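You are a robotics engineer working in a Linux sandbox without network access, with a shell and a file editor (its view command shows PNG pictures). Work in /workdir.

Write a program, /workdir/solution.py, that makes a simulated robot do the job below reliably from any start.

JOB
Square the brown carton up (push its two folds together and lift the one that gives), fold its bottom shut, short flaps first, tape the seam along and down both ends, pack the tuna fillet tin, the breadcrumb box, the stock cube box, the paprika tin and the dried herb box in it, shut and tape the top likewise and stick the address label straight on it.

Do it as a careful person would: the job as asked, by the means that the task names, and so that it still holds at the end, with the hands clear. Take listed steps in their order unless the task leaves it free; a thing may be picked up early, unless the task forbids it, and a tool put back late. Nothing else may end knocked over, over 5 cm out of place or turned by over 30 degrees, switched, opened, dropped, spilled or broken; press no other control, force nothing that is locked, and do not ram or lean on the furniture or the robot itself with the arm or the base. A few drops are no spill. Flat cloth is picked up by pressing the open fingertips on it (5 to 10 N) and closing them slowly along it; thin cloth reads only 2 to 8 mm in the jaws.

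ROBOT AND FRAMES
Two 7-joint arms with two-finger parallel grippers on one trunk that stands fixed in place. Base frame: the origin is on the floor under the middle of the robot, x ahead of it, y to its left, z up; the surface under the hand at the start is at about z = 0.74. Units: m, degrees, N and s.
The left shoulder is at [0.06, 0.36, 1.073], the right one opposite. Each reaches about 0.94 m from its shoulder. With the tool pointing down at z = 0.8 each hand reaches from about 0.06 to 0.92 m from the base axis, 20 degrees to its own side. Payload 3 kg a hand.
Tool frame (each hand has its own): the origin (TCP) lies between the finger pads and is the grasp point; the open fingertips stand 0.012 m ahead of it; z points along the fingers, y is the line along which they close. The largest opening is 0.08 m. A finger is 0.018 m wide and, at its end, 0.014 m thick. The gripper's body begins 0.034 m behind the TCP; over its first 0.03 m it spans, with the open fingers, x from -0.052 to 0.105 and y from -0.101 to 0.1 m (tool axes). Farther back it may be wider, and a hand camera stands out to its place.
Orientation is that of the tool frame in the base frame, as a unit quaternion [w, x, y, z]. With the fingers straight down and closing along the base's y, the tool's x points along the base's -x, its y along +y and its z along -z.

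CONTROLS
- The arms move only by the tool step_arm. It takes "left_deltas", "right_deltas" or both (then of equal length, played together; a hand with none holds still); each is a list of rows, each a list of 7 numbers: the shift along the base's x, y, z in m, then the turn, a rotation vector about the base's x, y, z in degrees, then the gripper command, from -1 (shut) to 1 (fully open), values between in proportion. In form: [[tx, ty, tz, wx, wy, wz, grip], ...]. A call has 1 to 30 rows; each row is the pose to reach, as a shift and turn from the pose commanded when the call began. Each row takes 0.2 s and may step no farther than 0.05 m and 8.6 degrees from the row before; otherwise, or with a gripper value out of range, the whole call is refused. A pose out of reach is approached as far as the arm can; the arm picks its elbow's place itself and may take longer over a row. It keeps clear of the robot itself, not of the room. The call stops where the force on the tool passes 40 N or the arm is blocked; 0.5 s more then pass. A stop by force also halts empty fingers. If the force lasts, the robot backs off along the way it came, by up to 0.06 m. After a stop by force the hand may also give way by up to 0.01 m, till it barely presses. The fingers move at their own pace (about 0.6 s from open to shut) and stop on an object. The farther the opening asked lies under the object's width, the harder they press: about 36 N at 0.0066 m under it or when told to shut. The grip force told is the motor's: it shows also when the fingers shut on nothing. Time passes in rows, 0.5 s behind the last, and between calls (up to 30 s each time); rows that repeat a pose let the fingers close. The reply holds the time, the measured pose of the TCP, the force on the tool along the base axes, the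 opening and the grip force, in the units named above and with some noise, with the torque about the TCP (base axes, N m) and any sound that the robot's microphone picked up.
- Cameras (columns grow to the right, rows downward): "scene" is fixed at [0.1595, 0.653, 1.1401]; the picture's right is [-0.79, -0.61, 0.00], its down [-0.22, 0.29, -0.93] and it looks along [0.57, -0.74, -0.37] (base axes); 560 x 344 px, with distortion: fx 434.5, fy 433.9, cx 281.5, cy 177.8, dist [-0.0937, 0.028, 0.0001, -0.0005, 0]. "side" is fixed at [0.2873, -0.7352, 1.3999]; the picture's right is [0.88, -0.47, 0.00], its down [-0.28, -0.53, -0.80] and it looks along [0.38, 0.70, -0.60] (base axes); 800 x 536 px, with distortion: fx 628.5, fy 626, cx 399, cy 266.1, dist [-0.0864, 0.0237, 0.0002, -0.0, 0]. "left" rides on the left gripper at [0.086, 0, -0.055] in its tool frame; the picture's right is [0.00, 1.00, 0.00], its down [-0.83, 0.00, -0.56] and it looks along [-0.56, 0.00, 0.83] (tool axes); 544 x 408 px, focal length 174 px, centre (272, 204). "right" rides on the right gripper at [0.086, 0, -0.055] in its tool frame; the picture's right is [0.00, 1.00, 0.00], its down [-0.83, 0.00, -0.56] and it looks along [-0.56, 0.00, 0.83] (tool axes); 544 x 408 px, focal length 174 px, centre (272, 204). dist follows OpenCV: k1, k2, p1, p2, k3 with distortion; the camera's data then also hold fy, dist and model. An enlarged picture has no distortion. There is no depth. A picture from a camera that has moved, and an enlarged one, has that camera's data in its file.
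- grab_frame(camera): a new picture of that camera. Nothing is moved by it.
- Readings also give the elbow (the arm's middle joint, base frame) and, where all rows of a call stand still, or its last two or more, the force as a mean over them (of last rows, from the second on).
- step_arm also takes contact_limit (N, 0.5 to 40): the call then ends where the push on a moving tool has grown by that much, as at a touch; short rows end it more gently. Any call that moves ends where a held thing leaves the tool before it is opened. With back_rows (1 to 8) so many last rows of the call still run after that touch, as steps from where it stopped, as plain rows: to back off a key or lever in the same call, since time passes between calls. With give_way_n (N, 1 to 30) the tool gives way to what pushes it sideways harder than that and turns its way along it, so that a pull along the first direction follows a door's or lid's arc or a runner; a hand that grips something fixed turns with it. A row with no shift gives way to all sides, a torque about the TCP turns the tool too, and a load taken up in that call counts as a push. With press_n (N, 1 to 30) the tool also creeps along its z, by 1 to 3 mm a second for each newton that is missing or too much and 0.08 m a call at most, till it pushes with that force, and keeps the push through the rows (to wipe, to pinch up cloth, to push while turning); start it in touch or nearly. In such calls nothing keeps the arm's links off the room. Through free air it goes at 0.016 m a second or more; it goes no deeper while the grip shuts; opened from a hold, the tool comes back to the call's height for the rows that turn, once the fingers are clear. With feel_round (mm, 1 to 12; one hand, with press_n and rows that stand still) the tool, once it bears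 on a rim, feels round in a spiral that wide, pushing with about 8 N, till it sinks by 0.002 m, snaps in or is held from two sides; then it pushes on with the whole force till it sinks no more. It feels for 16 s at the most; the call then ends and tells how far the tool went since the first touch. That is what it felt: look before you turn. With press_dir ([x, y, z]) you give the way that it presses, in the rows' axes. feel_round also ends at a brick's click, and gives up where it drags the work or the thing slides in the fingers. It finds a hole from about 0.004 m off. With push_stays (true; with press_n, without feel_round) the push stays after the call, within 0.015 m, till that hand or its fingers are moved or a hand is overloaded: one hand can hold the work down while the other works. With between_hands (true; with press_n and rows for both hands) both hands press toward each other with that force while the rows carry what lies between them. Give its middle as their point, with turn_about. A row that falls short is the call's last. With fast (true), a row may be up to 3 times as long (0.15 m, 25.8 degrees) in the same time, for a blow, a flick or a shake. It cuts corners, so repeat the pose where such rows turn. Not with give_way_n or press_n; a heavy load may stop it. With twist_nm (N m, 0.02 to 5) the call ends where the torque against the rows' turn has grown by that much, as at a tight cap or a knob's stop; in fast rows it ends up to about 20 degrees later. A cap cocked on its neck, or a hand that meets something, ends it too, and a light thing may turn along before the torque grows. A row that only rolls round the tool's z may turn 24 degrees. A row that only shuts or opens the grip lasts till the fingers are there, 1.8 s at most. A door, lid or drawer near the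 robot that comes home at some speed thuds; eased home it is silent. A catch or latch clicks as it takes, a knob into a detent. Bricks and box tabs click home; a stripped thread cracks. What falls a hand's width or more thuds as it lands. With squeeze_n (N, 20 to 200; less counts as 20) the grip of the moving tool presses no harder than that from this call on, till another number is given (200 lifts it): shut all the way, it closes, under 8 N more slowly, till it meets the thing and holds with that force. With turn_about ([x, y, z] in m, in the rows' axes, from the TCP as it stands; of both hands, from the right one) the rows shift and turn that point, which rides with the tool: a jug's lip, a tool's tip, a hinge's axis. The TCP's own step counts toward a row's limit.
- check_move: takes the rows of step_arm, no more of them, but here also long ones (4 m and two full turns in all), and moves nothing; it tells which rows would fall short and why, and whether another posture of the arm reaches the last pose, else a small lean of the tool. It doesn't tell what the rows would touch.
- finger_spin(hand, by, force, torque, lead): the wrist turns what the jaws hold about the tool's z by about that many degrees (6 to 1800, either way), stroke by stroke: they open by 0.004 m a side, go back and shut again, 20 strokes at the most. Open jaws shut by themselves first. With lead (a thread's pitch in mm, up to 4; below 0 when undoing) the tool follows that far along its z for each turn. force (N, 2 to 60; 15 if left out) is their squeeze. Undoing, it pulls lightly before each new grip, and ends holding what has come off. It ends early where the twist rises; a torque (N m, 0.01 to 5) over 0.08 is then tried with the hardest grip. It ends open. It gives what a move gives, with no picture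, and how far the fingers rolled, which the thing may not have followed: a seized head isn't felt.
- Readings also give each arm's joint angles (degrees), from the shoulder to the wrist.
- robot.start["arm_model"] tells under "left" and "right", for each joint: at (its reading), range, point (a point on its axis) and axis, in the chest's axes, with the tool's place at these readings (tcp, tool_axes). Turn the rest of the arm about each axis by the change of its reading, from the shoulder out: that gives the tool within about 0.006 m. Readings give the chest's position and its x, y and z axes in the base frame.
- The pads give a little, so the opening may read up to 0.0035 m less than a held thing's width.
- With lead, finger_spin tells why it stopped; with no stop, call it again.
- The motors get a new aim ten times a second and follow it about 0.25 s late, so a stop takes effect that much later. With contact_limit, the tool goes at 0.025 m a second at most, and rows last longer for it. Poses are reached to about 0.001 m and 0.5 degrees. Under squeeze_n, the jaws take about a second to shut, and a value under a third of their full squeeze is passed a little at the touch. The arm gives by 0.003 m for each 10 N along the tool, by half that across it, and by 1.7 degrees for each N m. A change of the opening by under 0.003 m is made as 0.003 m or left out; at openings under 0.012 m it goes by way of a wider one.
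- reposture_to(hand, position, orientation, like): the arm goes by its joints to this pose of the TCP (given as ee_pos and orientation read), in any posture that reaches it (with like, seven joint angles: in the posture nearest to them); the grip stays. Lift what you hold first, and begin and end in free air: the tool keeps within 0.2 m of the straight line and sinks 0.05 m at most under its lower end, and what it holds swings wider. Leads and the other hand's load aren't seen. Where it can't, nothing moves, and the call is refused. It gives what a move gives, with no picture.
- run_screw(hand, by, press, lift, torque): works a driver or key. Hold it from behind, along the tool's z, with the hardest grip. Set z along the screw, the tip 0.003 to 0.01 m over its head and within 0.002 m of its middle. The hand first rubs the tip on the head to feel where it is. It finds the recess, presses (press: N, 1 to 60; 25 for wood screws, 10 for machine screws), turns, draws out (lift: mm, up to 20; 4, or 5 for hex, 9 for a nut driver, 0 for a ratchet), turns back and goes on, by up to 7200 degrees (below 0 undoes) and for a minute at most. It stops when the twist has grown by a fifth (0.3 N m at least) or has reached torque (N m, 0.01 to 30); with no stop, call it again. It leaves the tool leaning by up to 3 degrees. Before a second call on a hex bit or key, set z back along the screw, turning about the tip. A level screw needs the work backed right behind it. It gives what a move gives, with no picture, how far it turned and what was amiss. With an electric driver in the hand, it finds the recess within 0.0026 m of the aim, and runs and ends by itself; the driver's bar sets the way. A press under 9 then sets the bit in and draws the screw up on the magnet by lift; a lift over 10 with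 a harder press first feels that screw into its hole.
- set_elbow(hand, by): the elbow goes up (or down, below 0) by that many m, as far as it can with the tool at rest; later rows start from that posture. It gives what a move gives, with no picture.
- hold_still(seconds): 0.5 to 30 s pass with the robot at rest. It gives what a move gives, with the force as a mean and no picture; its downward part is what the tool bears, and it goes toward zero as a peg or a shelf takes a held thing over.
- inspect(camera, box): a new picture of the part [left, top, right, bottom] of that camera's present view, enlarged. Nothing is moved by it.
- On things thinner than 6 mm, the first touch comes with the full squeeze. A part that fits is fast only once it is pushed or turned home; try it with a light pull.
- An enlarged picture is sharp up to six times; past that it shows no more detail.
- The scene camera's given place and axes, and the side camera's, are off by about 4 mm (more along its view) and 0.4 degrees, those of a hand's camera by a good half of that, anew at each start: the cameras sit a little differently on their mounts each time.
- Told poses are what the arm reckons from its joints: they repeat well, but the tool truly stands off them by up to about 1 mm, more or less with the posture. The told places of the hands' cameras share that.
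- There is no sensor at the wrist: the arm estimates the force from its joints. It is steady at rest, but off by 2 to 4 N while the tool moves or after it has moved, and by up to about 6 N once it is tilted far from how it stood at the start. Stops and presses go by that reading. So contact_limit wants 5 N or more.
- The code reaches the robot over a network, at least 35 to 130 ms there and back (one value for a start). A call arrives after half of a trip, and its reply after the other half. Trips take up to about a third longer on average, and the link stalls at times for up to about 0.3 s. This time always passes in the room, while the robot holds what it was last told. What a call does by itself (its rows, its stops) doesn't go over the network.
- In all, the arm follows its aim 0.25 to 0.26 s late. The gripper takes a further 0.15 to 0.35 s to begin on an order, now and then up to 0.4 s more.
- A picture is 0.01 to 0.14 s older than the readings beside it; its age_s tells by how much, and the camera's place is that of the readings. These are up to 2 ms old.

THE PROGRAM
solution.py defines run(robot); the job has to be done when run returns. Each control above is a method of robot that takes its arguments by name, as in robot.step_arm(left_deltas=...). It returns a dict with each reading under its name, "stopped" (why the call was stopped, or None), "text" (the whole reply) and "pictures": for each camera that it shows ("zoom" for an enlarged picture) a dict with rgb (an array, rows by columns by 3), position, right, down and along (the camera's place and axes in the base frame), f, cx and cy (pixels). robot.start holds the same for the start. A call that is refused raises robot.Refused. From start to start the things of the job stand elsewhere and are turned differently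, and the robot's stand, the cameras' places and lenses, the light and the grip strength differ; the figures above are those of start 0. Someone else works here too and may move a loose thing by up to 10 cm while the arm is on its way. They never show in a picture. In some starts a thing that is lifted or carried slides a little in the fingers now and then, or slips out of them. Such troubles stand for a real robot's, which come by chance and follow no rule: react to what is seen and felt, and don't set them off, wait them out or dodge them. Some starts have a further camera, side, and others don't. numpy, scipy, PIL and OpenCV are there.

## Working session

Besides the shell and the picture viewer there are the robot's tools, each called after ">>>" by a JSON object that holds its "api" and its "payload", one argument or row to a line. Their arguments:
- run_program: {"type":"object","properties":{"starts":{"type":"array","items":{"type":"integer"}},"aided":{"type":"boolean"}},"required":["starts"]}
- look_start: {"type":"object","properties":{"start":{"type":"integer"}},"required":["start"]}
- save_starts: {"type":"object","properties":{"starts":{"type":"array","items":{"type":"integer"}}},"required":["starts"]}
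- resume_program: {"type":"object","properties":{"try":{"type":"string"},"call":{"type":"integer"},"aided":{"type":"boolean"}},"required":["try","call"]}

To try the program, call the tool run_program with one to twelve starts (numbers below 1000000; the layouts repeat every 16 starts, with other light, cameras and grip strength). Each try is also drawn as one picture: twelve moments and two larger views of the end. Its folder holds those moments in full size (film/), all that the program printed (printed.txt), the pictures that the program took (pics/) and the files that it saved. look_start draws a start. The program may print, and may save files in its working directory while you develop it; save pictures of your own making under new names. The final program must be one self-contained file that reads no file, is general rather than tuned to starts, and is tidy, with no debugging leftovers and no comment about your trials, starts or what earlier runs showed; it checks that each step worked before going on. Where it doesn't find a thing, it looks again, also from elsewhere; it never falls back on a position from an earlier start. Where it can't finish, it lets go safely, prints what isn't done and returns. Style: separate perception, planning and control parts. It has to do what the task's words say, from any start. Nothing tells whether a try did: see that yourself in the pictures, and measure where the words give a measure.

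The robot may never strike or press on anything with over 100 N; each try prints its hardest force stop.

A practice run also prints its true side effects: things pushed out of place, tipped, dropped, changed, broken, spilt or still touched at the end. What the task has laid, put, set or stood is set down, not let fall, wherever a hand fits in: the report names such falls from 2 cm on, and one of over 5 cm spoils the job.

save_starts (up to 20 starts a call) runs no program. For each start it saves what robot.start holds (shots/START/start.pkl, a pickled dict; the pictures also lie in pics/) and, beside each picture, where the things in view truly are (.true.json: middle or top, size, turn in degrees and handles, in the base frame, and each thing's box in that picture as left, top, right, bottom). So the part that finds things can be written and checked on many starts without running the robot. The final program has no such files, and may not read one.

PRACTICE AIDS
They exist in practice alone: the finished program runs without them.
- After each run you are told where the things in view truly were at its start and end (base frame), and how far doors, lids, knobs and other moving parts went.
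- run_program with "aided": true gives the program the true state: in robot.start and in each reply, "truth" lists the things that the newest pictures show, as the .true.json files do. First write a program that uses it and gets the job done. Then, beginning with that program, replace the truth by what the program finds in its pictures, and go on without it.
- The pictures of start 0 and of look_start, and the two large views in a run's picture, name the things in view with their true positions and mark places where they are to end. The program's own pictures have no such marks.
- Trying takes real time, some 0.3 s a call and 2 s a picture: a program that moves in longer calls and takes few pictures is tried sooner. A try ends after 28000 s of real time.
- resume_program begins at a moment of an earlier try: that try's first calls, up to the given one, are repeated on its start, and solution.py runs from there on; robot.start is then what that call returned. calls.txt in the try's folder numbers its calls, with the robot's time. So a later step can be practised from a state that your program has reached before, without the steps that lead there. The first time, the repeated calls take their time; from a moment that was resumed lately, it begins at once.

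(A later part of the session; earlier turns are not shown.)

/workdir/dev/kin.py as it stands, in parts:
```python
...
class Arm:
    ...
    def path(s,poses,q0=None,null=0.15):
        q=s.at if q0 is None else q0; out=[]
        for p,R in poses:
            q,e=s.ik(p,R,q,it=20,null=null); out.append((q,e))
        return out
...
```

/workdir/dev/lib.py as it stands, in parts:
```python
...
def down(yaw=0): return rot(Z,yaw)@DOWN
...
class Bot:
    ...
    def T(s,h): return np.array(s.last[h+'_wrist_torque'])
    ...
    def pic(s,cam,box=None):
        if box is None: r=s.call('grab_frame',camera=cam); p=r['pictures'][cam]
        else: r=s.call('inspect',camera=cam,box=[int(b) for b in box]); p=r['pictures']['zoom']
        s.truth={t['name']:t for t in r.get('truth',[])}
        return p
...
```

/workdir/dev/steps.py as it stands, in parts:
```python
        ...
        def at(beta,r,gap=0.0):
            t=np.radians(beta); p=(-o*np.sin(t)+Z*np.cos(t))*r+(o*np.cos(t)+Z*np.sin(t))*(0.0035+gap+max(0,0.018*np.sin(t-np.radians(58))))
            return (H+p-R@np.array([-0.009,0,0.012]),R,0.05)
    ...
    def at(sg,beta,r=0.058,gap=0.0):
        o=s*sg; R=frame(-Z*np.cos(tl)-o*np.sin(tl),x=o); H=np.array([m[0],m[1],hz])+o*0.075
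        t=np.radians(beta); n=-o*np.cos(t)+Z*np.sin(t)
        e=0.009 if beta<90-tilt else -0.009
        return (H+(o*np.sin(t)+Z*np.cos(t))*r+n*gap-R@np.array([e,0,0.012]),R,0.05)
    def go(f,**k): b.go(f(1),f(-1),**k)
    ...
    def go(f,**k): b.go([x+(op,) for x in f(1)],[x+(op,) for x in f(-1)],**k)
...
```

View /workdir/v/a.png

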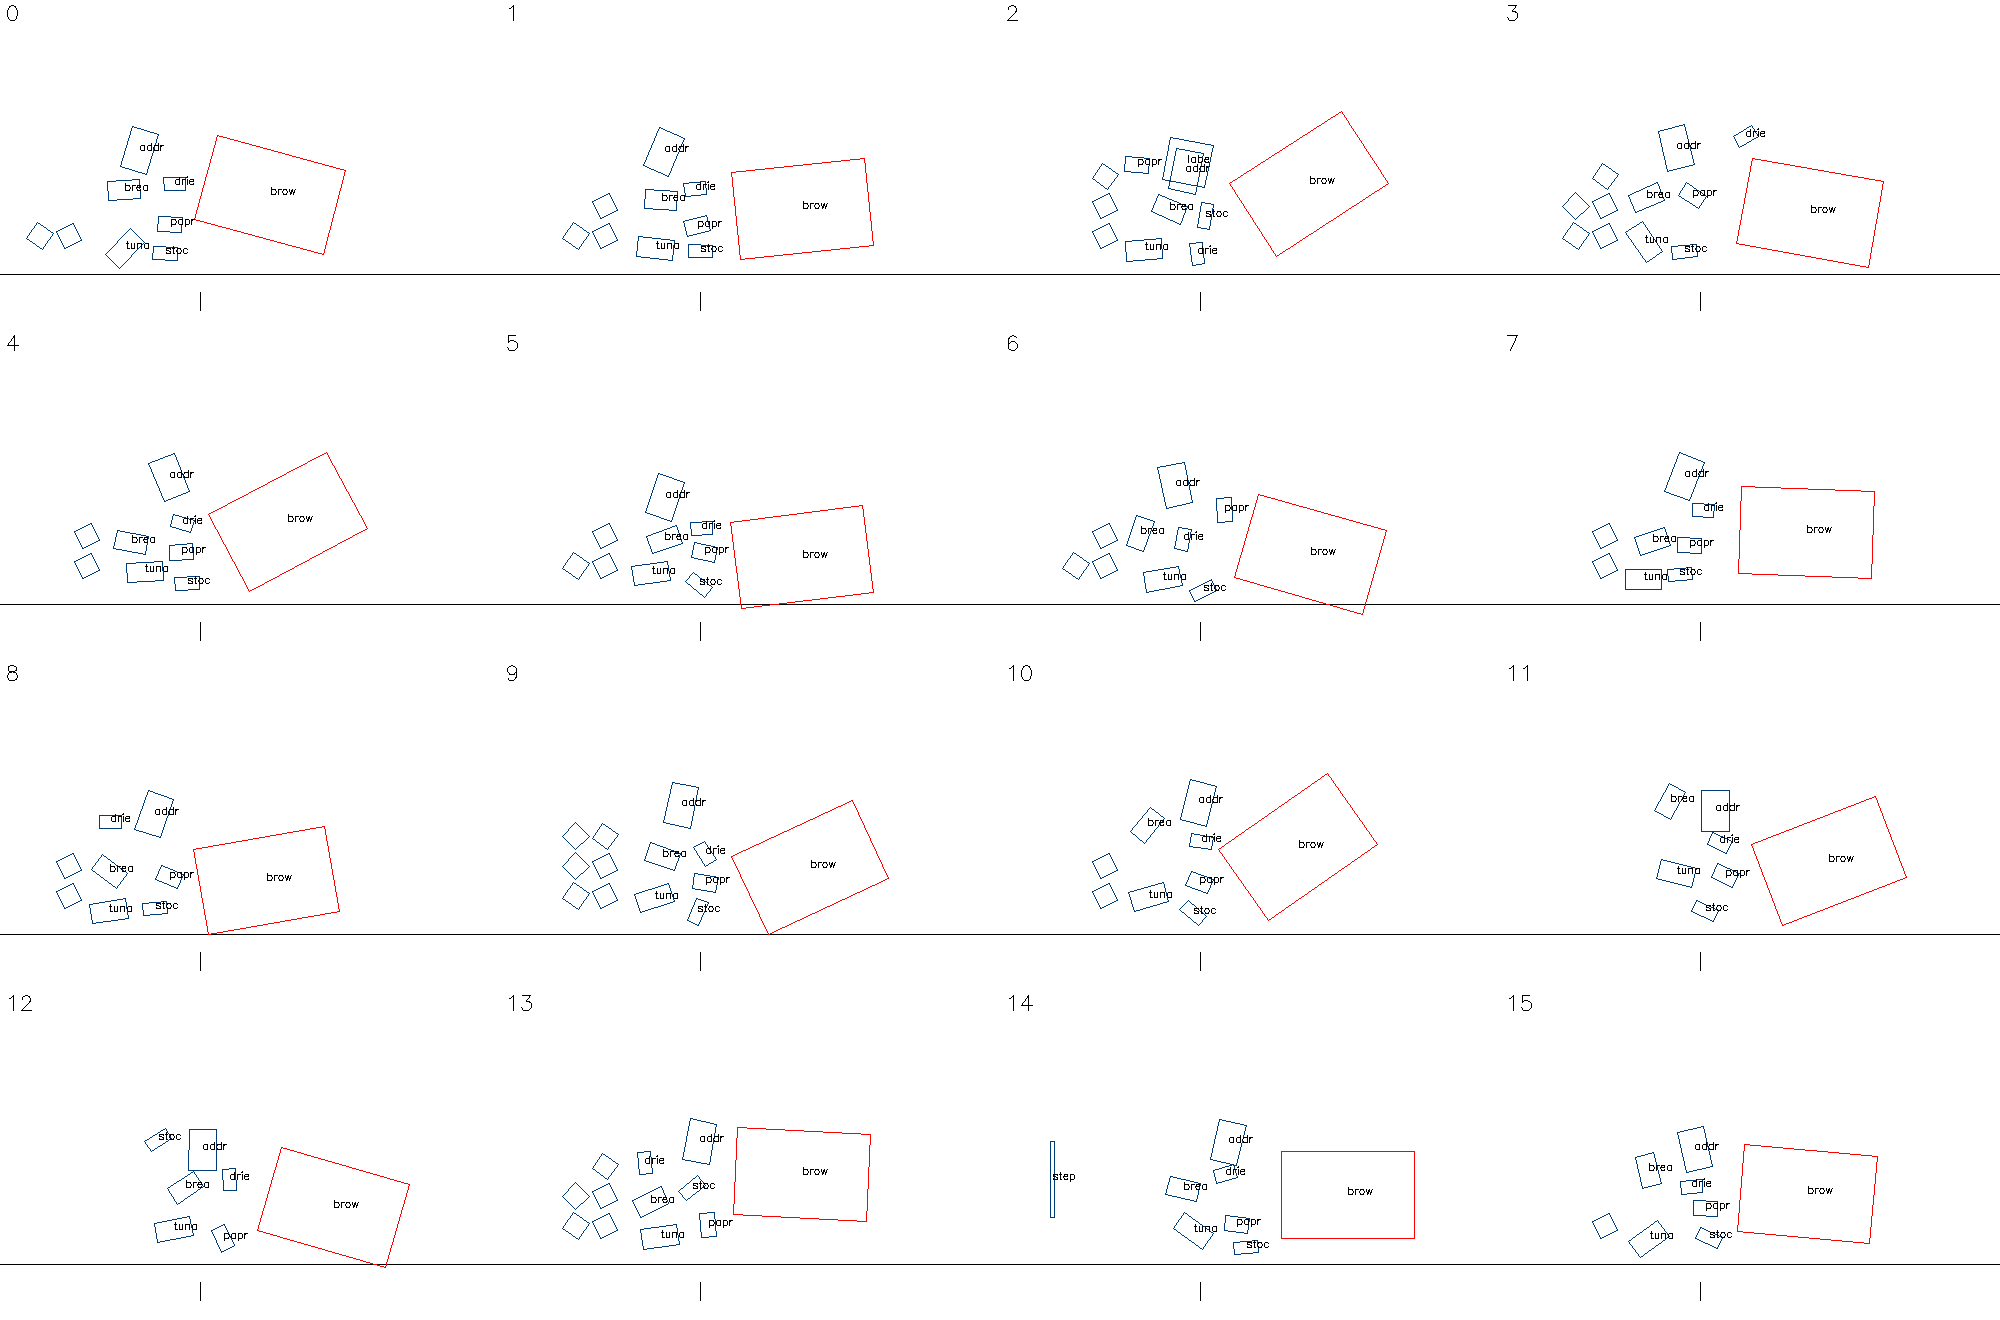

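```bash
cd /workdir; cat > solution.py <<'EOF'
import sys; sys.path.insert(0,'/workdir/dev')
from steps import *
def run(robot):
    b=Bot(robot); b.verbose=False; D=[]; T={}
    def keep(tag,p):
        D.append((tag,p,dict(b.truth),{k:v for k,v in b.last.items() if k not in('pictures','truth','text')})); T.update(b.truth)
    b.go((np.array([0.60,0.14,1.05]),down(0),0.08),(np.array([0.60,-0.32,1.05]),down(0),0.08),hold=2)
    for h in('left','right'):
        keep('wide_'+h,b.pic(h))
        keep('fingers_'+h,b.pic(h,[136,204,408,408]))
    g=np.array(T['red tape gun']['centre']) if 'red tape gun' in T else np.array([0.74,-0.65,0.77])
    c=np.array(T['brown carton']['centre'])
    keep('flat',b.at('right',c-Y*0.07,0.3))
    keep('goods',b.at('left',np.array([0.7,0.1,0.75]),0.3))
    L=np.array(T['address label']['centre'])
    b.go((np.array([0.70,L[1],1.0]),down(0),0.08),(np.array([0.66,g[1],0.98]),down(0),0.08),hold=2)
    keep('gun',b.at('right',g,0.22))
    keep('label',b.at('left',L,0.14))
    keep('goods2',b.pic('left'))
    pickle.dump(D,open('data.pkl','wb'))
    print({k:(t['centre'],t.get('yaw')) for k,t in T.items() if any(w in k for w in('gun','leaflet','feeder','lamp'))})
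EOF
```

```text
(no output)
```

>>> {"api": "run_program", "payload": {
  "starts": [1,2,3,4,5,6,7,8],
  "aided": true
}}

```text
start 1: the program ran to its end; ended at 5 s after 11 calls; force stops 0; side effects: none; picture: runs/058_start1/film.png
truly, at the start (base frame, m): brown carton middle [0.673, -0.21, 0.744], turned -84.0 degrees; tuna fillet tin middle [0.571, 0.124, 0.753], turned -96.0 degrees; brown carton inside top [0.634, -0.214, 0.82], turned -84.0 degrees; breadcrumb box middle [0.705, 0.108, 0.756], turned -94.0 degrees; stock cube box middle [0.563, -0.001, 0.752], turned -91.0 degrees; paprika tin middle [0.633, 0.008, 0.755], turned -75.0 degrees; dried herb box middle [0.736, 0.013, 0.753], turned -85.0 degrees; address label middle [0.839, 0.1, 0.815], turned -114.0 degrees; slim hot pepper tuna can middle [0.605, 0.263, 0.768], turned -65.0 degrees; brown carton back bottom flap middle [0.605, -0.368, 0.753], turned to 0.0 degrees (shut 90.0, open 0.0); brown carton right bottom flap middle [0.612, -0.402, 0.746], turned to -0.0 degrees (shut 90.0, open 0.0); slim sweet corn tuna can middle [0.688, 0.263, 0.768], turned -65.0 degrees; slim sweet corn tuna can middle [0.605, 0.345, 0.768], turned -125.0 degrees; brown carton front bottom flap middle [0.59, -0.219, 0.744], turned to 0.0 degrees (shut 90.0, open 0.0); brown carton back wall middle [0.688, -0.36, 0.753], turned to 178.0 degrees (shut 90.0, open 0.0); brown carton left bottom flap middle [0.59, -0.183, 0.75], turned to 0.0 degrees (shut 90.0, open 0.0)
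truly, at the end (base frame, m): brown carton middle [0.673, -0.21, 0.744], turned -84.0 degrees; tuna fillet tin middle [0.571, 0.124, 0.753], turned -96.0 degrees; brown carton inside top [0.634, -0.214, 0.82], turned -84.0 degrees; breadcrumb box middle [0.705, 0.108, 0.756], turned -94.0 degrees; stock cube box middle [0.563, -0.001, 0.752], turned -91.0 degrees; paprika tin middle [0.633, 0.008, 0.755], turned -75.0 degrees; dried herb box middle [0.736, 0.013, 0.753], turned -85.0 degrees; address label middle [0.839, 0.1, 0.815], turned -114.0 degrees; red tape gun middle [0.703, -0.643, 0.769], turned 12.0 degrees; label feeder middle [0.863, 0.09, 0.777], turned -114.0 degrees; red plug middle [0.576, -0.775, 0.746], turned -90.0 degrees; slim sweet corn tuna can middle [0.688, 0.263, 0.768], turned -65.0 degrees; slim sweet pepper tuna can middle [0.771, 0.263, 0.768], turned -125.0 degrees; slim hot pepper tuna can middle [0.605, 0.263, 0.768], turned -65.0 degrees; video lamp middle [0.815, -0.835, 0.842], turned -90.0 degrees; red lead middle [0.678, -0.845, 0.743]
truly, parts that move: brown carton back bottom flap turns from 90 (shut) to 0 (open) degrees: 0 at the start, 0 to 0 on the way, 0 at the end; brown carton right bottom flap turns from 90 (shut) to 0 (open) degrees: -0 at the start, -0 to -0 on the way, -0 at the end; brown carton front bottom flap turns from 90 (shut) to 0 (open) degrees: 0 at the start, 0 to 0 on the way, 0 at the end; brown carton back wall turns from 90 (shut) to 0 (open) degrees: 178 at the start, 178 to 178 on the way, 178 at the end; brown carton left bottom flap turns from 90 (shut) to 0 (open) degrees: 0 at the start, 0 to 0 on the way, 0 at the end; brown carton right wall turns from 90 (shut) to 0 (open) degrees: 2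 at the start, 2 to 2 on the way, 2 at the end
{'red tape gun': ([0.703, -0.643, 0.769], 12.0), 'label feeder': ([0.863, 0.09, 0.777], -114.0), 'video lamp': ([0.815, -0.835, 0.842], -90.0)}

start 2: the program ran to its end; ended at 6 s after 11 calls; force stops 0; side effects: none; picture: runs/058_start2/film.png
truly, at the start (base frame, m): brown carton middle [0.71, -0.24, 0.744], turned -57.0 degrees; tuna fillet tin middle [0.567, 0.155, 0.753], turned 94.0 degrees; brown carton inside top [0.677, -0.262, 0.82], turned -57.0 degrees; breadcrumb box middle [0.68, 0.085, 0.756], turned -113.0 degrees; stock cube box middle [0.661, -0.015, 0.752], turned 171.0 degrees; paprika tin middle [0.803, 0.175, 0.755], turned 84.0 degrees; dried herb box middle [0.556, 0.008, 0.753], turned 7.0 degrees; address label middle [0.785, 0.039, 0.815], turned -101.0 degrees; brown carton left bottom flap middle [0.624, -0.254, 0.75], turned to 0.0 degrees (shut 90.0, open 0.0); brown carton front bottom flap middle [0.639, -0.286, 0.744], turned to 0.0 degrees (shut 90.0, open 0.0); slim hot pepper tuna can middle [0.605, 0.263, 0.768], turned -65.0 degrees; brown carton back bottom flap middle [0.72, -0.412, 0.753], turned to 0.0 degrees (shut 90.0, open 0.0); slim sweet corn tuna can middle [0.688, 0.263, 0.768], turned -65.0 degrees; brown carton left wall middle [0.691, -0.211, 0.75], turned to 2.0 degrees (shut 90.0, open 0.0); label feeder middle [0.81, 0.034, 0.777], turned -101.0 degrees; slim sweet pepper tuna can middle [0.771, 0.263, 0.768], turned -125.0 degrees
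truly, at the end (base frame, m): brown carton middle [0.71, -0.24, 0.744], turned -57.0 degrees; tuna fillet tin middle [0.567, 0.155, 0.753], turned 94.0 degrees; brown carton inside top [0.677, -0.262, 0.82], turned -57.0 degrees; breadcrumb box middle [0.68, 0.085, 0.756], turned -113.0 degrees; stock cube box middle [0.661, -0.015, 0.752], turned 171.0 degrees; paprika tin middle [0.803, 0.175, 0.755], turned 84.0 degrees; dried herb box middle [0.556, 0.008, 0.753], turned 7.0 degrees; address label middle [0.785, 0.039, 0.815], turned -101.0 degrees; label feeder middle [0.81, 0.034, 0.777], turned -101.0 degrees; red tape gun middle [0.787, -0.629, 0.769], turned 22.0 degrees; red plug middle [0.576, -0.775, 0.746], turned -90.0 degrees; video lamp middle [0.815, -0.835, 0.842], turned -90.0 degrees; red lead middle [0.678, -0.845, 0.743]; slim sweet corn tuna can middle [0.688, 0.263, 0.768], turned -65.0 degrees; brown carton right bottom flap middle [0.743, -0.439, 0.746], turned to -0.0 degrees (shut 90.0, open 0.0); brown carton left top flap middle [0.758, -0.168, 0.75], turned to 0.0 degrees (shut 90.0, open 0.0)
truly, parts that move: brown carton left bottom flap turns from 90 (shut) to 0 (open) degrees: 0 at the start, 0 to 0 on the way, 0 at the end; brown carton front bottom flap turns from 90 (shut) to 0 (open) degrees: 0 at the start, 0 to 0 on the way, 0 at the end; brown carton back bottom flap turns from 90 (shut) to 0 (open) degrees: 0 at the start, 0 to 0 on the way, 0 at the end; brown carton left wall turns from 90 (shut) to 0 (open) degrees: 2 at the start, 2 to 2 on the way, 2 at the end; brown carton right bottom flap turns from 90 (shut) to 0 (open) degrees: -0 at the start, -0 to -0 on the way, -0 at the end; brown carton left top flap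 turns from 90 (shut) to 0 (open) degrees: 0 at the start, 0 to 0 on the way, 0 at the end
{'label feeder': ([0.81, 0.034, 0.777], -101.0), 'red tape gun': ([0.787, -0.629, 0.769], 22.0), 'video lamp': ([0.815, -0.835, 0.842], -90.0)}

start 3: the program ran to its end; ended at 5 s after 11 calls; force stops 0; side effects: none; picture: runs/058_start3/film.png
truly, at the start (base frame, m): brown carton middle [0.683, -0.232, 0.744], turned -100.0 degrees; tuna fillet tin middle [0.588, 0.155, 0.753], turned 34.0 degrees; brown carton inside top [0.644, -0.225, 0.82], turned -100.0 degrees; breadcrumb box middle [0.712, 0.149, 0.756], turned -67.0 degrees; stock cube box middle [0.562, 0.043, 0.752], turned -84.0 degrees; paprika tin middle [0.717, 0.021, 0.755], turned -124.0 degrees; dried herb box middle [0.882, -0.127, 0.754], turned -59.0 degrees; address label middle [0.85, 0.066, 0.815], turned -77.0 degrees; slim sweet corn tuna can middle [0.688, 0.263, 0.768], turned -65.0 degrees; slim hot pepper tuna can middle [0.605, 0.263, 0.768], turned -65.0 degrees; slim sweet pepper tuna can middle [0.771, 0.263, 0.768], turned -125.0 degrees; brown carton back bottom flap middle [0.575, -0.365, 0.753], turned to 0.0 degrees (shut 90.0, open 0.0); slim sweet pepper tuna can middle [0.688, 0.345, 0.768], turned -45.0 degrees; slim sweet corn tuna can middle [0.605, 0.345, 0.768], turned -125.0 degrees; brown carton right bottom flap middle [0.572, -0.401, 0.746], turned to -0.0 degrees (shut 90.0, open 0.0); brown carton front bottom flap middle [0.6, -0.218, 0.744], turned to 0.0 degrees (shut 90.0, open 0.0)
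truly, at the end (base frame, m): brown carton middle [0.683, -0.232, 0.744], turned -100.0 degrees; tuna fillet tin middle [0.588, 0.155, 0.753], turned 34.0 degrees; brown carton inside top [0.644, -0.225, 0.82], turned -100.0 degrees; breadcrumb box middle [0.712, 0.149, 0.756], turned -67.0 degrees; stock cube box middle [0.562, 0.043, 0.752], turned -84.0 degrees; paprika tin middle [0.717, 0.021, 0.755], turned -124.0 degrees; dried herb box middle [0.882, -0.127, 0.754], turned -59.0 degrees; address label middle [0.85, 0.066, 0.815], turned -77.0 degrees; red tape gun middle [0.764, -0.64, 0.769], turned 15.0 degrees; red plug middle [0.576, -0.775, 0.746], turned -90.0 degrees; label feeder middle [0.875, 0.072, 0.777], turned -77.0 degrees; video lamp middle [0.815, -0.835, 0.842], turned -90.0 degrees; slim sweet corn tuna can middle [0.688, 0.263, 0.768], turned -65.0 degrees; red lead middle [0.678, -0.845, 0.743]; slim sweet pepper tuna can middle [0.771, 0.263, 0.768], turned -125.0 degrees; slim hot pepper tuna can middle [0.605, 0.263, 0.768], turned -65.0 degrees
truly, parts that move: brown carton back bottom flap turns from 90 (shut) to 0 (open) degrees: 0 at the start, 0 to 0 on the way, 0 at the end; brown carton right bottom flap turns from 90 (shut) to 0 (open) degrees: -0 at the start, -0 to -0 on the way, -0 at the end; brown carton front bottom flap turns from 90 (shut) to 0 (open) degrees: 0 at the start, 0 to 0 on the way, 0 at the end; brown carton back wall turns from 90 (shut) to 0 (open) degrees: 178 at the start, 178 to 178 on the way, 178 at the end; brown carton right wall turns from 90 (shut) to 0 (open) degrees: 2 at the start, 2 to 2 on the way, 2 at the end; brown carton left bottom flap turns from 90 (shut) to 0 (open) degrees: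 0 at the start, 0 to 0 on the way, 0 at the end
{'red tape gun': ([0.764, -0.64, 0.769], 15.0), 'label feeder': ([0.875, 0.072, 0.777], -77.0), 'video lamp': ([0.815, -0.835, 0.842], -90.0)}

start 4: the program ran to its end; ended at 5 s after 11 calls; force stops 0; side effects: none; picture: runs/058_start4/film.png
truly, at the start (base frame, m): brown carton middle [0.693, -0.178, 0.744], turned -62.0 degrees; tuna fillet tin middle [0.589, 0.153, 0.753], turned 93.0 degrees; brown carton inside top [0.658, -0.196, 0.82], turned -62.0 degrees; breadcrumb box middle [0.671, 0.191, 0.756], turned -101.0 degrees; stock cube box middle [0.557, 0.036, 0.752], turned -88.0 degrees; paprika tin middle [0.644, 0.052, 0.755], turned -87.0 degrees; dried herb box middle [0.724, 0.049, 0.753], turned -106.0 degrees; address label middle [0.852, 0.086, 0.815], turned -68.0 degrees; brown carton left bottom flap middle [0.606, -0.184, 0.75], turned to 0.0 degrees (shut 90.0, open 0.0); brown carton front bottom flap middle [0.619, -0.217, 0.744], turned to 0.0 degrees (shut 90.0, open 0.0); brown carton left wall middle [0.677, -0.147, 0.75], turned to 2.0 degrees (shut 90.0, open 0.0); slim hot pepper tuna can middle [0.605, 0.313, 0.768], turned -65.0 degrees; brown carton back bottom flap middle [0.69, -0.349, 0.753], turned to 0.0 degrees (shut 90.0, open 0.0); slim sweet corn tuna can middle [0.688, 0.313, 0.768], turned -65.0 degrees; brown carton right bottom flap middle [0.71, -0.379, 0.746], turned to -0.0 degrees (shut 90.0, open 0.0); brown carton back wall middle [0.764, -0.31, 0.753], turned to 178.0 degrees (shut 90.0, open 0.0)
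truly, at the end (base frame, m): brown carton middle [0.693, -0.178, 0.744], turned -62.0 degrees; tuna fillet tin middle [0.589, 0.153, 0.753], turned 93.0 degrees; brown carton inside top [0.658, -0.196, 0.82], turned -62.0 degrees; breadcrumb box middle [0.671, 0.191, 0.756], turned -101.0 degrees; stock cube box middle [0.557, 0.036, 0.752], turned -88.0 degrees; paprika tin middle [0.644, 0.052, 0.755], turned -87.0 degrees; dried herb box middle [0.724, 0.049, 0.753], turned -106.0 degrees; address label middle [0.852, 0.086, 0.815], turned -68.0 degrees; red tape gun middle [0.716, -0.581, 0.769], turned 15.0 degrees; red plug middle [0.575, -0.725, 0.746], turned -90.0 degrees; video lamp middle [0.815, -0.785, 0.842], turned -90.0 degrees; red lead middle [0.678, -0.795, 0.743]; label feeder middle [0.876, 0.096, 0.777], turned -68.0 degrees; brown carton left top flap middle [0.747, -0.109, 0.75], turned to 0.0 degrees (shut 90.0, open 0.0); slim sweet corn tuna can middle [0.688, 0.313, 0.768], turned -65.0 degrees; red plug middle [0.575, -0.865, 0.746], turned -90.0 degrees
truly, parts that move: brown carton left bottom flap turns from 90 (shut) to 0 (open) degrees: 0 at the start, 0 to 0 on the way, 0 at the end; brown carton front bottom flap turns from 90 (shut) to 0 (open) degrees: 0 at the start, 0 to 0 on the way, 0 at the end; brown carton left wall turns from 90 (shut) to 0 (open) degrees: 2 at the start, 2 to 2 on the way, 2 at the end; brown carton back bottom flap turns from 90 (shut) to 0 (open) degrees: 0 at the start, 0 to 0 on the way, 0 at the end; brown carton right bottom flap turns from 90 (shut) to 0 (open) degrees: -0 at the start, -0 to -0 on the way, -0 at the end; brown carton back wall turns from 90 (shut) to 0 (open) degrees: 178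 at the start, 178 to 178 on the way, 178 at the end; brown carton right wall turns from 90 (shut) to 0 (open) degrees: 2 at the start, 2 to 2 on the way, 2 at the end; brown carton left top flap turns from 90 (shut) to 0 (open) degrees: 0 at the start, 0 to 0 on the way, 0 at the end
{'red tape gun': ([0.716, -0.581, 0.769], 15.0), 'video lamp': ([0.815, -0.785, 0.842], -90.0), 'label feeder': ([0.876, 0.096, 0.777], -68.0)}

start 5: the program ran to its end; ended at 6 s after 11 calls; force stops 0; side effects: none; picture: runs/058_start5/film.png
truly, at the start (base frame, m): brown carton middle [0.621, -0.209, 0.744], turned -83.0 degrees; tuna fillet tin middle [0.585, 0.136, 0.753], turned -82.0 degrees; brown carton inside top [0.582, -0.214, 0.82], turned -83.0 degrees; breadcrumb box middle [0.678, 0.098, 0.756], turned -71.0 degrees; stock cube box middle [0.554, 0.002, 0.752], turned 50.0 degrees; paprika tin middle [0.643, -0.012, 0.755], turned 77.0 degrees; dried herb box middle [0.71, -0.005, 0.753], turned -88.0 degrees; address label middle [0.796, 0.097, 0.815], turned -109.0 degrees; brown carton back bottom flap middle [0.557, -0.368, 0.753], turned to 0.0 degrees (shut 90.0, open 0.0); brown carton back wall middle [0.64, -0.357, 0.753], turned to 178.0 degrees (shut 90.0, open 0.0); brown carton right bottom flap middle [0.566, -0.402, 0.746], turned to -0.0 degrees (shut 90.0, open 0.0); slim hot pepper tuna can middle [0.605, 0.263, 0.768], turned -65.0 degrees; brown carton back top flap middle [0.724, -0.346, 0.753], turned to 0.0 degrees (shut 90.0, open 0.0); slim sweet corn tuna can middle [0.688, 0.263, 0.768], turned -65.0 degrees; brown carton front bottom flap middle [0.538, -0.219, 0.744], turned to 0.0 degrees (shut 90.0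, open 0.0); slim sweet corn tuna can middle [0.605, 0.345, 0.768], turned -125.0 degrees
truly, at the end (base frame, m): brown carton middle [0.621, -0.209, 0.744], turned -83.0 degrees; tuna fillet tin middle [0.585, 0.136, 0.753], turned -82.0 degrees; brown carton inside top [0.582, -0.214, 0.82], turned -83.0 degrees; breadcrumb box middle [0.678, 0.098, 0.756], turned -71.0 degrees; stock cube box middle [0.554, 0.002, 0.752], turned 50.0 degrees; paprika tin middle [0.643, -0.012, 0.755], turned 77.0 degrees; dried herb box middle [0.71, -0.005, 0.753], turned -88.0 degrees; address label middle [0.796, 0.097, 0.815], turned -109.0 degrees; red tape gun middle [0.69, -0.614, 0.769], turned 8.0 degrees; label feeder middle [0.821, 0.089, 0.777], turned -109.0 degrees; red plug middle [0.576, -0.775, 0.746], turned -90.0 degrees; slim sweet corn tuna can middle [0.688, 0.263, 0.768], turned -65.0 degrees; slim sweet pepper tuna can middle [0.771, 0.263, 0.768], turned -125.0 degrees; video lamp middle [0.815, -0.835, 0.842], turned -90.0 degrees; slim hot pepper tuna can middle [0.605, 0.263, 0.768], turned -65.0 degrees; red lead middle [0.678, -0.845, 0.743]
truly, parts that move: brown carton back bottom flap turns from 90 (shut) to 0 (open) degrees: 0 at the start, 0 to 0 on the way, 0 at the end; brown carton back wall turns from 90 (shut) to 0 (open) degrees: 178 at the start, 178 to 178 on the way, 178 at the end; brown carton right bottom flap turns from 90 (shut) to 0 (open) degrees: -0 at the start, -0 to -0 on the way, -0 at the end; brown carton back top flap turns from 90 (shut) to 0 (open) degrees: 0 at the start, 0 to 0 on the way, 0 at the end; brown carton front bottom flap turns from 90 (shut) to 0 (open) degrees: 0 at the start, 0 to 0 on the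 way, 0 at the end; brown carton left wall turns from 90 (shut) to 0 (open) degrees: 2 at the start, 2 to 2 on the way, 2 at the end
{'red tape gun': ([0.69, -0.614, 0.769], 8.0), 'label feeder': ([0.821, 0.089, 0.777], -109.0), 'video lamp': ([0.815, -0.835, 0.842], -90.0)}

start 6: the program ran to its end; ended at 6 s after 11 calls; force stops 0; side effects: none; picture: runs/058_start6/film.png
truly, at the start (base frame, m): brown carton middle [0.659, -0.235, 0.744], turned -106.0 degrees; tuna fillet tin middle [0.569, 0.104, 0.753], turned -80.0 degrees; brown carton inside top [0.621, -0.224, 0.82], turned -106.0 degrees; breadcrumb box middle [0.697, 0.166, 0.756], turned -19.0 degrees; stock cube box middle [0.537, -0.009, 0.752], turned -64.0 degrees; paprika tin middle [0.761, -0.068, 0.757], turned -178.0 degrees; dried herb box middle [0.68, 0.047, 0.753], turned 168.0 degrees; address label middle [0.83, 0.069, 0.815], turned -78.0 degrees; brown carton back bottom flap middle [0.538, -0.356, 0.753], turned to 0.0 degrees (shut 90.0, open 0.0); brown carton right bottom flap middle [0.532, -0.391, 0.746], turned to -0.0 degrees (shut 90.0, open 0.0); slim hot pepper tuna can middle [0.605, 0.263, 0.768], turned -65.0 degrees; slim sweet corn tuna can middle [0.688, 0.263, 0.768], turned -65.0 degrees; brown carton front bottom flap middle [0.578, -0.212, 0.744], turned to 0.0 degrees (shut 90.0, open 0.0); brown carton back wall middle [0.619, -0.379, 0.753], turned to 178.0 degrees (shut 90.0, open 0.0); slim sweet corn tuna can middle [0.605, 0.345, 0.768], turned -125.0 degrees; brown carton left bottom flap middle [0.591, -0.179, 0.75], turned to 0.0 degrees (shut 90.0, open 0.0)
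truly, at the end (base frame, m): brown carton middle [0.659, -0.235, 0.744], turned -106.0 degrees; tuna fillet tin middle [0.569, 0.104, 0.753], turned -80.0 degrees; brown carton inside top [0.621, -0.224, 0.82], turned -106.0 degrees; breadcrumb box middle [0.697, 0.166, 0.756], turned -19.0 degrees; stock cube box middle [0.537, -0.009, 0.752], turned -64.0 degrees; paprika tin middle [0.761, -0.068, 0.757], turned -178.0 degrees; dried herb box middle [0.68, 0.047, 0.753], turned 168.0 degrees; address label middle [0.83, 0.069, 0.815], turned -78.0 degrees; red tape gun middle [0.739, -0.618, 0.769], turned 4.0 degrees; label feeder middle [0.856, 0.074, 0.777], turned -78.0 degrees; red plug middle [0.575, -0.775, 0.746], turned -90.0 degrees; video lamp middle [0.815, -0.835, 0.842], turned -90.0 degrees; slim sweet corn tuna can middle [0.688, 0.263, 0.768], turned -65.0 degrees; red lead middle [0.678, -0.845, 0.743]; slim sweet pepper tuna can middle [0.771, 0.263, 0.768], turned -125.0 degrees; slim hot pepper tuna can middle [0.605, 0.263, 0.768], turned -65.0 degrees
truly, parts that move: brown carton back bottom flap turns from 90 (shut) to 0 (open) degrees: 0 at the start, 0 to 0 on the way, 0 at the end; brown carton right bottom flap turns from 90 (shut) to 0 (open) degrees: -0 at the start, -0 to -0 on the way, -0 at the end; brown carton front bottom flap turns from 90 (shut) to 0 (open) degrees: 0 at the start, 0 to 0 on the way, 0 at the end; brown carton back wall turns from 90 (shut) to 0 (open) degrees: 178 at the start, 178 to 178 on the way, 178 at the end; brown carton left bottom flap turns from 90 (shut) to 0 (open) degrees: 0 at the start, 0 to 0 on the way, 0 at the end; brown carton right wall turns from 90 (shut) to 0 (open) degrees: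 2 at the start, 2 to 2 on the way, 2 at the end; brown carton back top flap turns from 90 (shut) to 0 (open) degrees: 0 at the start, 0 to 0 on the way, 0 at the end
{'red tape gun': ([0.739, -0.618, 0.769], 4.0), 'label feeder': ([0.856, 0.074, 0.777], -78.0), 'video lamp': ([0.815, -0.835, 0.842], -90.0)}

start 7: the program ran to its end; ended at 6 s after 11 calls; force stops 0; side effects: none; picture: runs/058_start7/film.png
truly, at the start (base frame, m): brown carton middle [0.701, -0.222, 0.744], turned -92.0 degrees; tuna fillet tin middle [0.568, 0.157, 0.753], turned -89.0 degrees; brown carton inside top [0.661, -0.22, 0.82], turned -92.0 degrees; breadcrumb box middle [0.674, 0.133, 0.756], turned -71.0 degrees; stock cube box middle [0.582, 0.056, 0.752], turned -86.0 degrees; paprika tin middle [0.662, 0.029, 0.755], turned -92.0 degrees; dried herb box middle [0.76, -0.009, 0.753], turned -92.0 degrees; address label middle [0.853, 0.043, 0.815], turned -111.0 degrees; brown carton back bottom flap middle [0.612, -0.368, 0.753], turned to 0.0 degrees (shut 90.0, open 0.0); brown carton right bottom flap middle [0.614, -0.404, 0.746], turned to -0.0 degrees (shut 90.0, open 0.0); brown carton front bottom flap middle [0.617, -0.219, 0.744], turned to 0.0 degrees (shut 90.0, open 0.0); brown carton back wall middle [0.695, -0.371, 0.753], turned to 178.0 degrees (shut 90.0, open 0.0); slim hot pepper tuna can middle [0.605, 0.263, 0.768], turned -65.0 degrees; brown carton right wall middle [0.694, -0.407, 0.746], turned to 2.0 degrees (shut 90.0, open 0.0); brown carton left bottom flap middle [0.622, -0.184, 0.75], turned to 0.0 degrees (shut 90.0, open 0.0); slim sweet corn tuna can middle [0.688, 0.263, 0.768], turned -65.0 degrees
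truly, at the end (base frame, m): brown carton middle [0.701, -0.222, 0.744], turned -92.0 degrees; tuna fillet tin middle [0.568, 0.157, 0.753], turned -89.0 degrees; brown carton inside top [0.661, -0.22, 0.82], turned -92.0 degrees; breadcrumb box middle [0.674, 0.133, 0.756], turned -71.0 degrees; stock cube box middle [0.582, 0.056, 0.752], turned -86.0 degrees; paprika tin middle [0.662, 0.029, 0.755], turned -92.0 degrees; dried herb box middle [0.76, -0.009, 0.753], turned -92.0 degrees; address label middle [0.853, 0.043, 0.815], turned -111.0 degrees; red tape gun middle [0.771, -0.637, 0.769], turned 3.0 degrees; red plug middle [0.576, -0.775, 0.746], turned -90.0 degrees; label feeder middle [0.878, 0.034, 0.777], turned -111.0 degrees; video lamp middle [0.815, -0.835, 0.842], turned -90.0 degrees; red lead middle [0.678, -0.845, 0.743]; slim sweet corn tuna can middle [0.688, 0.263, 0.768], turned -65.0 degrees; slim sweet pepper tuna can middle [0.771, 0.263, 0.768], turned -125.0 degrees; slim hot pepper tuna can middle [0.605, 0.263, 0.768], turned -65.0 degrees
truly, parts that move: brown carton back bottom flap turns from 90 (shut) to 0 (open) degrees: 0 at the start, 0 to 0 on the way, 0 at the end; brown carton right bottom flap turns from 90 (shut) to 0 (open) degrees: -0 at the start, -0 to -0 on the way, -0 at the end; brown carton front bottom flap turns from 90 (shut) to 0 (open) degrees: 0 at the start, 0 to 0 on the way, 0 at the end; brown carton back wall turns from 90 (shut) to 0 (open) degrees: 178 at the start, 178 to 178 on the way, 178 at the end; brown carton right wall turns from 90 (shut) to 0 (open) degrees: 2 at the start, 2 to 2 on the way, 2 at the end; brown carton left bottom flap turns from 90 (shut) to 0 (open) degrees: 0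 at the start, 0 to 0 on the way, 0 at the end
{'red tape gun': ([0.771, -0.637, 0.769], 3.0), 'label feeder': ([0.878, 0.034, 0.777], -111.0), 'video lamp': ([0.815, -0.835, 0.842], -90.0)}

start 8: the program ran to its end; ended at 5 s after 11 calls; force stops 0; side effects: none; picture: runs/058_start8/film.png
truly, at the start (base frame, m): brown carton middle [0.636, -0.11, 0.744], turned -80.0 degrees; tuna fillet tin middle [0.563, 0.253, 0.753], turned -81.0 degrees; brown carton inside top [0.597, -0.117, 0.82], turned -80.0 degrees; breadcrumb box middle [0.673, 0.251, 0.756], turned 54.0 degrees; stock cube box middle [0.57, 0.125, 0.752], turned -85.0 degrees; paprika tin middle [0.658, 0.085, 0.755], turned -112.0 degrees; dried herb box middle [0.812, 0.249, 0.753], turned 90.0 degrees; address label middle [0.833, 0.127, 0.815], turned -109.0 degrees; brown carton front bottom flap middle [0.553, -0.124, 0.744], turned to 0.0 degrees (shut 90.0, open 0.0); brown carton left bottom flap middle [0.551, -0.089, 0.75], turned to 0.0 degrees (shut 90.0, open 0.0); brown carton back bottom flap middle [0.578, -0.272, 0.753], turned to 0.0 degrees (shut 90.0, open 0.0); brown carton left wall middle [0.63, -0.076, 0.75], turned to 2.0 degrees (shut 90.0, open 0.0); brown carton back wall middle [0.661, -0.258, 0.753], turned to 178.0 degrees (shut 90.0, open 0.0); brown carton right bottom flap middle [0.588, -0.306, 0.746], turned to -0.0 degrees (shut 90.0, open 0.0); slim hot pepper tuna can middle [0.605, 0.363, 0.768], turned -65.0 degrees; slim sweet corn tuna can middle [0.688, 0.363, 0.768], turned -65.0 degrees
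truly, at the end (base frame, m): brown carton middle [0.636, -0.11, 0.744], turned -80.0 degrees; tuna fillet tin middle [0.563, 0.253, 0.753], turned -81.0 degrees; brown carton inside top [0.597, -0.117, 0.82], turned -80.0 degrees; breadcrumb box middle [0.673, 0.251, 0.756], turned 54.0 degrees; stock cube box middle [0.57, 0.125, 0.752], turned -85.0 degrees; paprika tin middle [0.658, 0.085, 0.755], turned -112.0 degrees; dried herb box middle [0.812, 0.249, 0.753], turned 90.0 degrees; address label middle [0.833, 0.127, 0.815], turned -109.0 degrees; video lamp middle [0.815, -0.735, 0.842], turned -90.0 degrees; red plug middle [0.576, -0.675, 0.746], turned -90.0 degrees; red lead middle [0.678, -0.745, 0.743]; label feeder middle [0.858, 0.118, 0.777], turned -109.0 degrees; red tape gun middle [0.794, -0.522, 0.769], turned 13.0 degrees; red plug middle [0.576, -0.815, 0.746], turned -90.0 degrees; brown carton left top flap middle [0.709, -0.063, 0.75], turned to 0.0 degrees (shut 90.0, open 0.0); video camera middle [0.82, -0.86, 0.82], turned -90.0 degrees
truly, parts that move: brown carton front bottom flap turns from 90 (shut) to 0 (open) degrees: 0 at the start, 0 to 0 on the way, 0 at the end; brown carton left bottom flap turns from 90 (shut) to 0 (open) degrees: 0 at the start, 0 to 0 on the way, 0 at the end; brown carton back bottom flap turns from 90 (shut) to 0 (open) degrees: 0 at the start, 0 to 0 on the way, 0 at the end; brown carton left wall turns from 90 (shut) to 0 (open) degrees: 2 at the start, 2 to 2 on the way, 2 at the end; brown carton back wall turns from 90 (shut) to 0 (open) degrees: 178 at the start, 178 to 178 on the way, 178 at the end; brown carton right bottom flap turns from 90 (shut) to 0 (open) degrees: -0 at the start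, -0 to -0 on the way, -0 at the end; brown carton right wall turns from 90 (shut) to 0 (open) degrees: 2 at the start, 2 to 2 on the way, 2 at the end; brown carton back top flap turns from 90 (shut) to 0 (open) degrees: 0 at the start, 0 to 0 on the way, 0 at the end
{'video lamp': ([0.815, -0.735, 0.842], -90.0), 'label feeder': ([0.858, 0.118, 0.777], -109.0), 'red tape gun': ([0.794, -0.522, 0.769], 13.0)}
```

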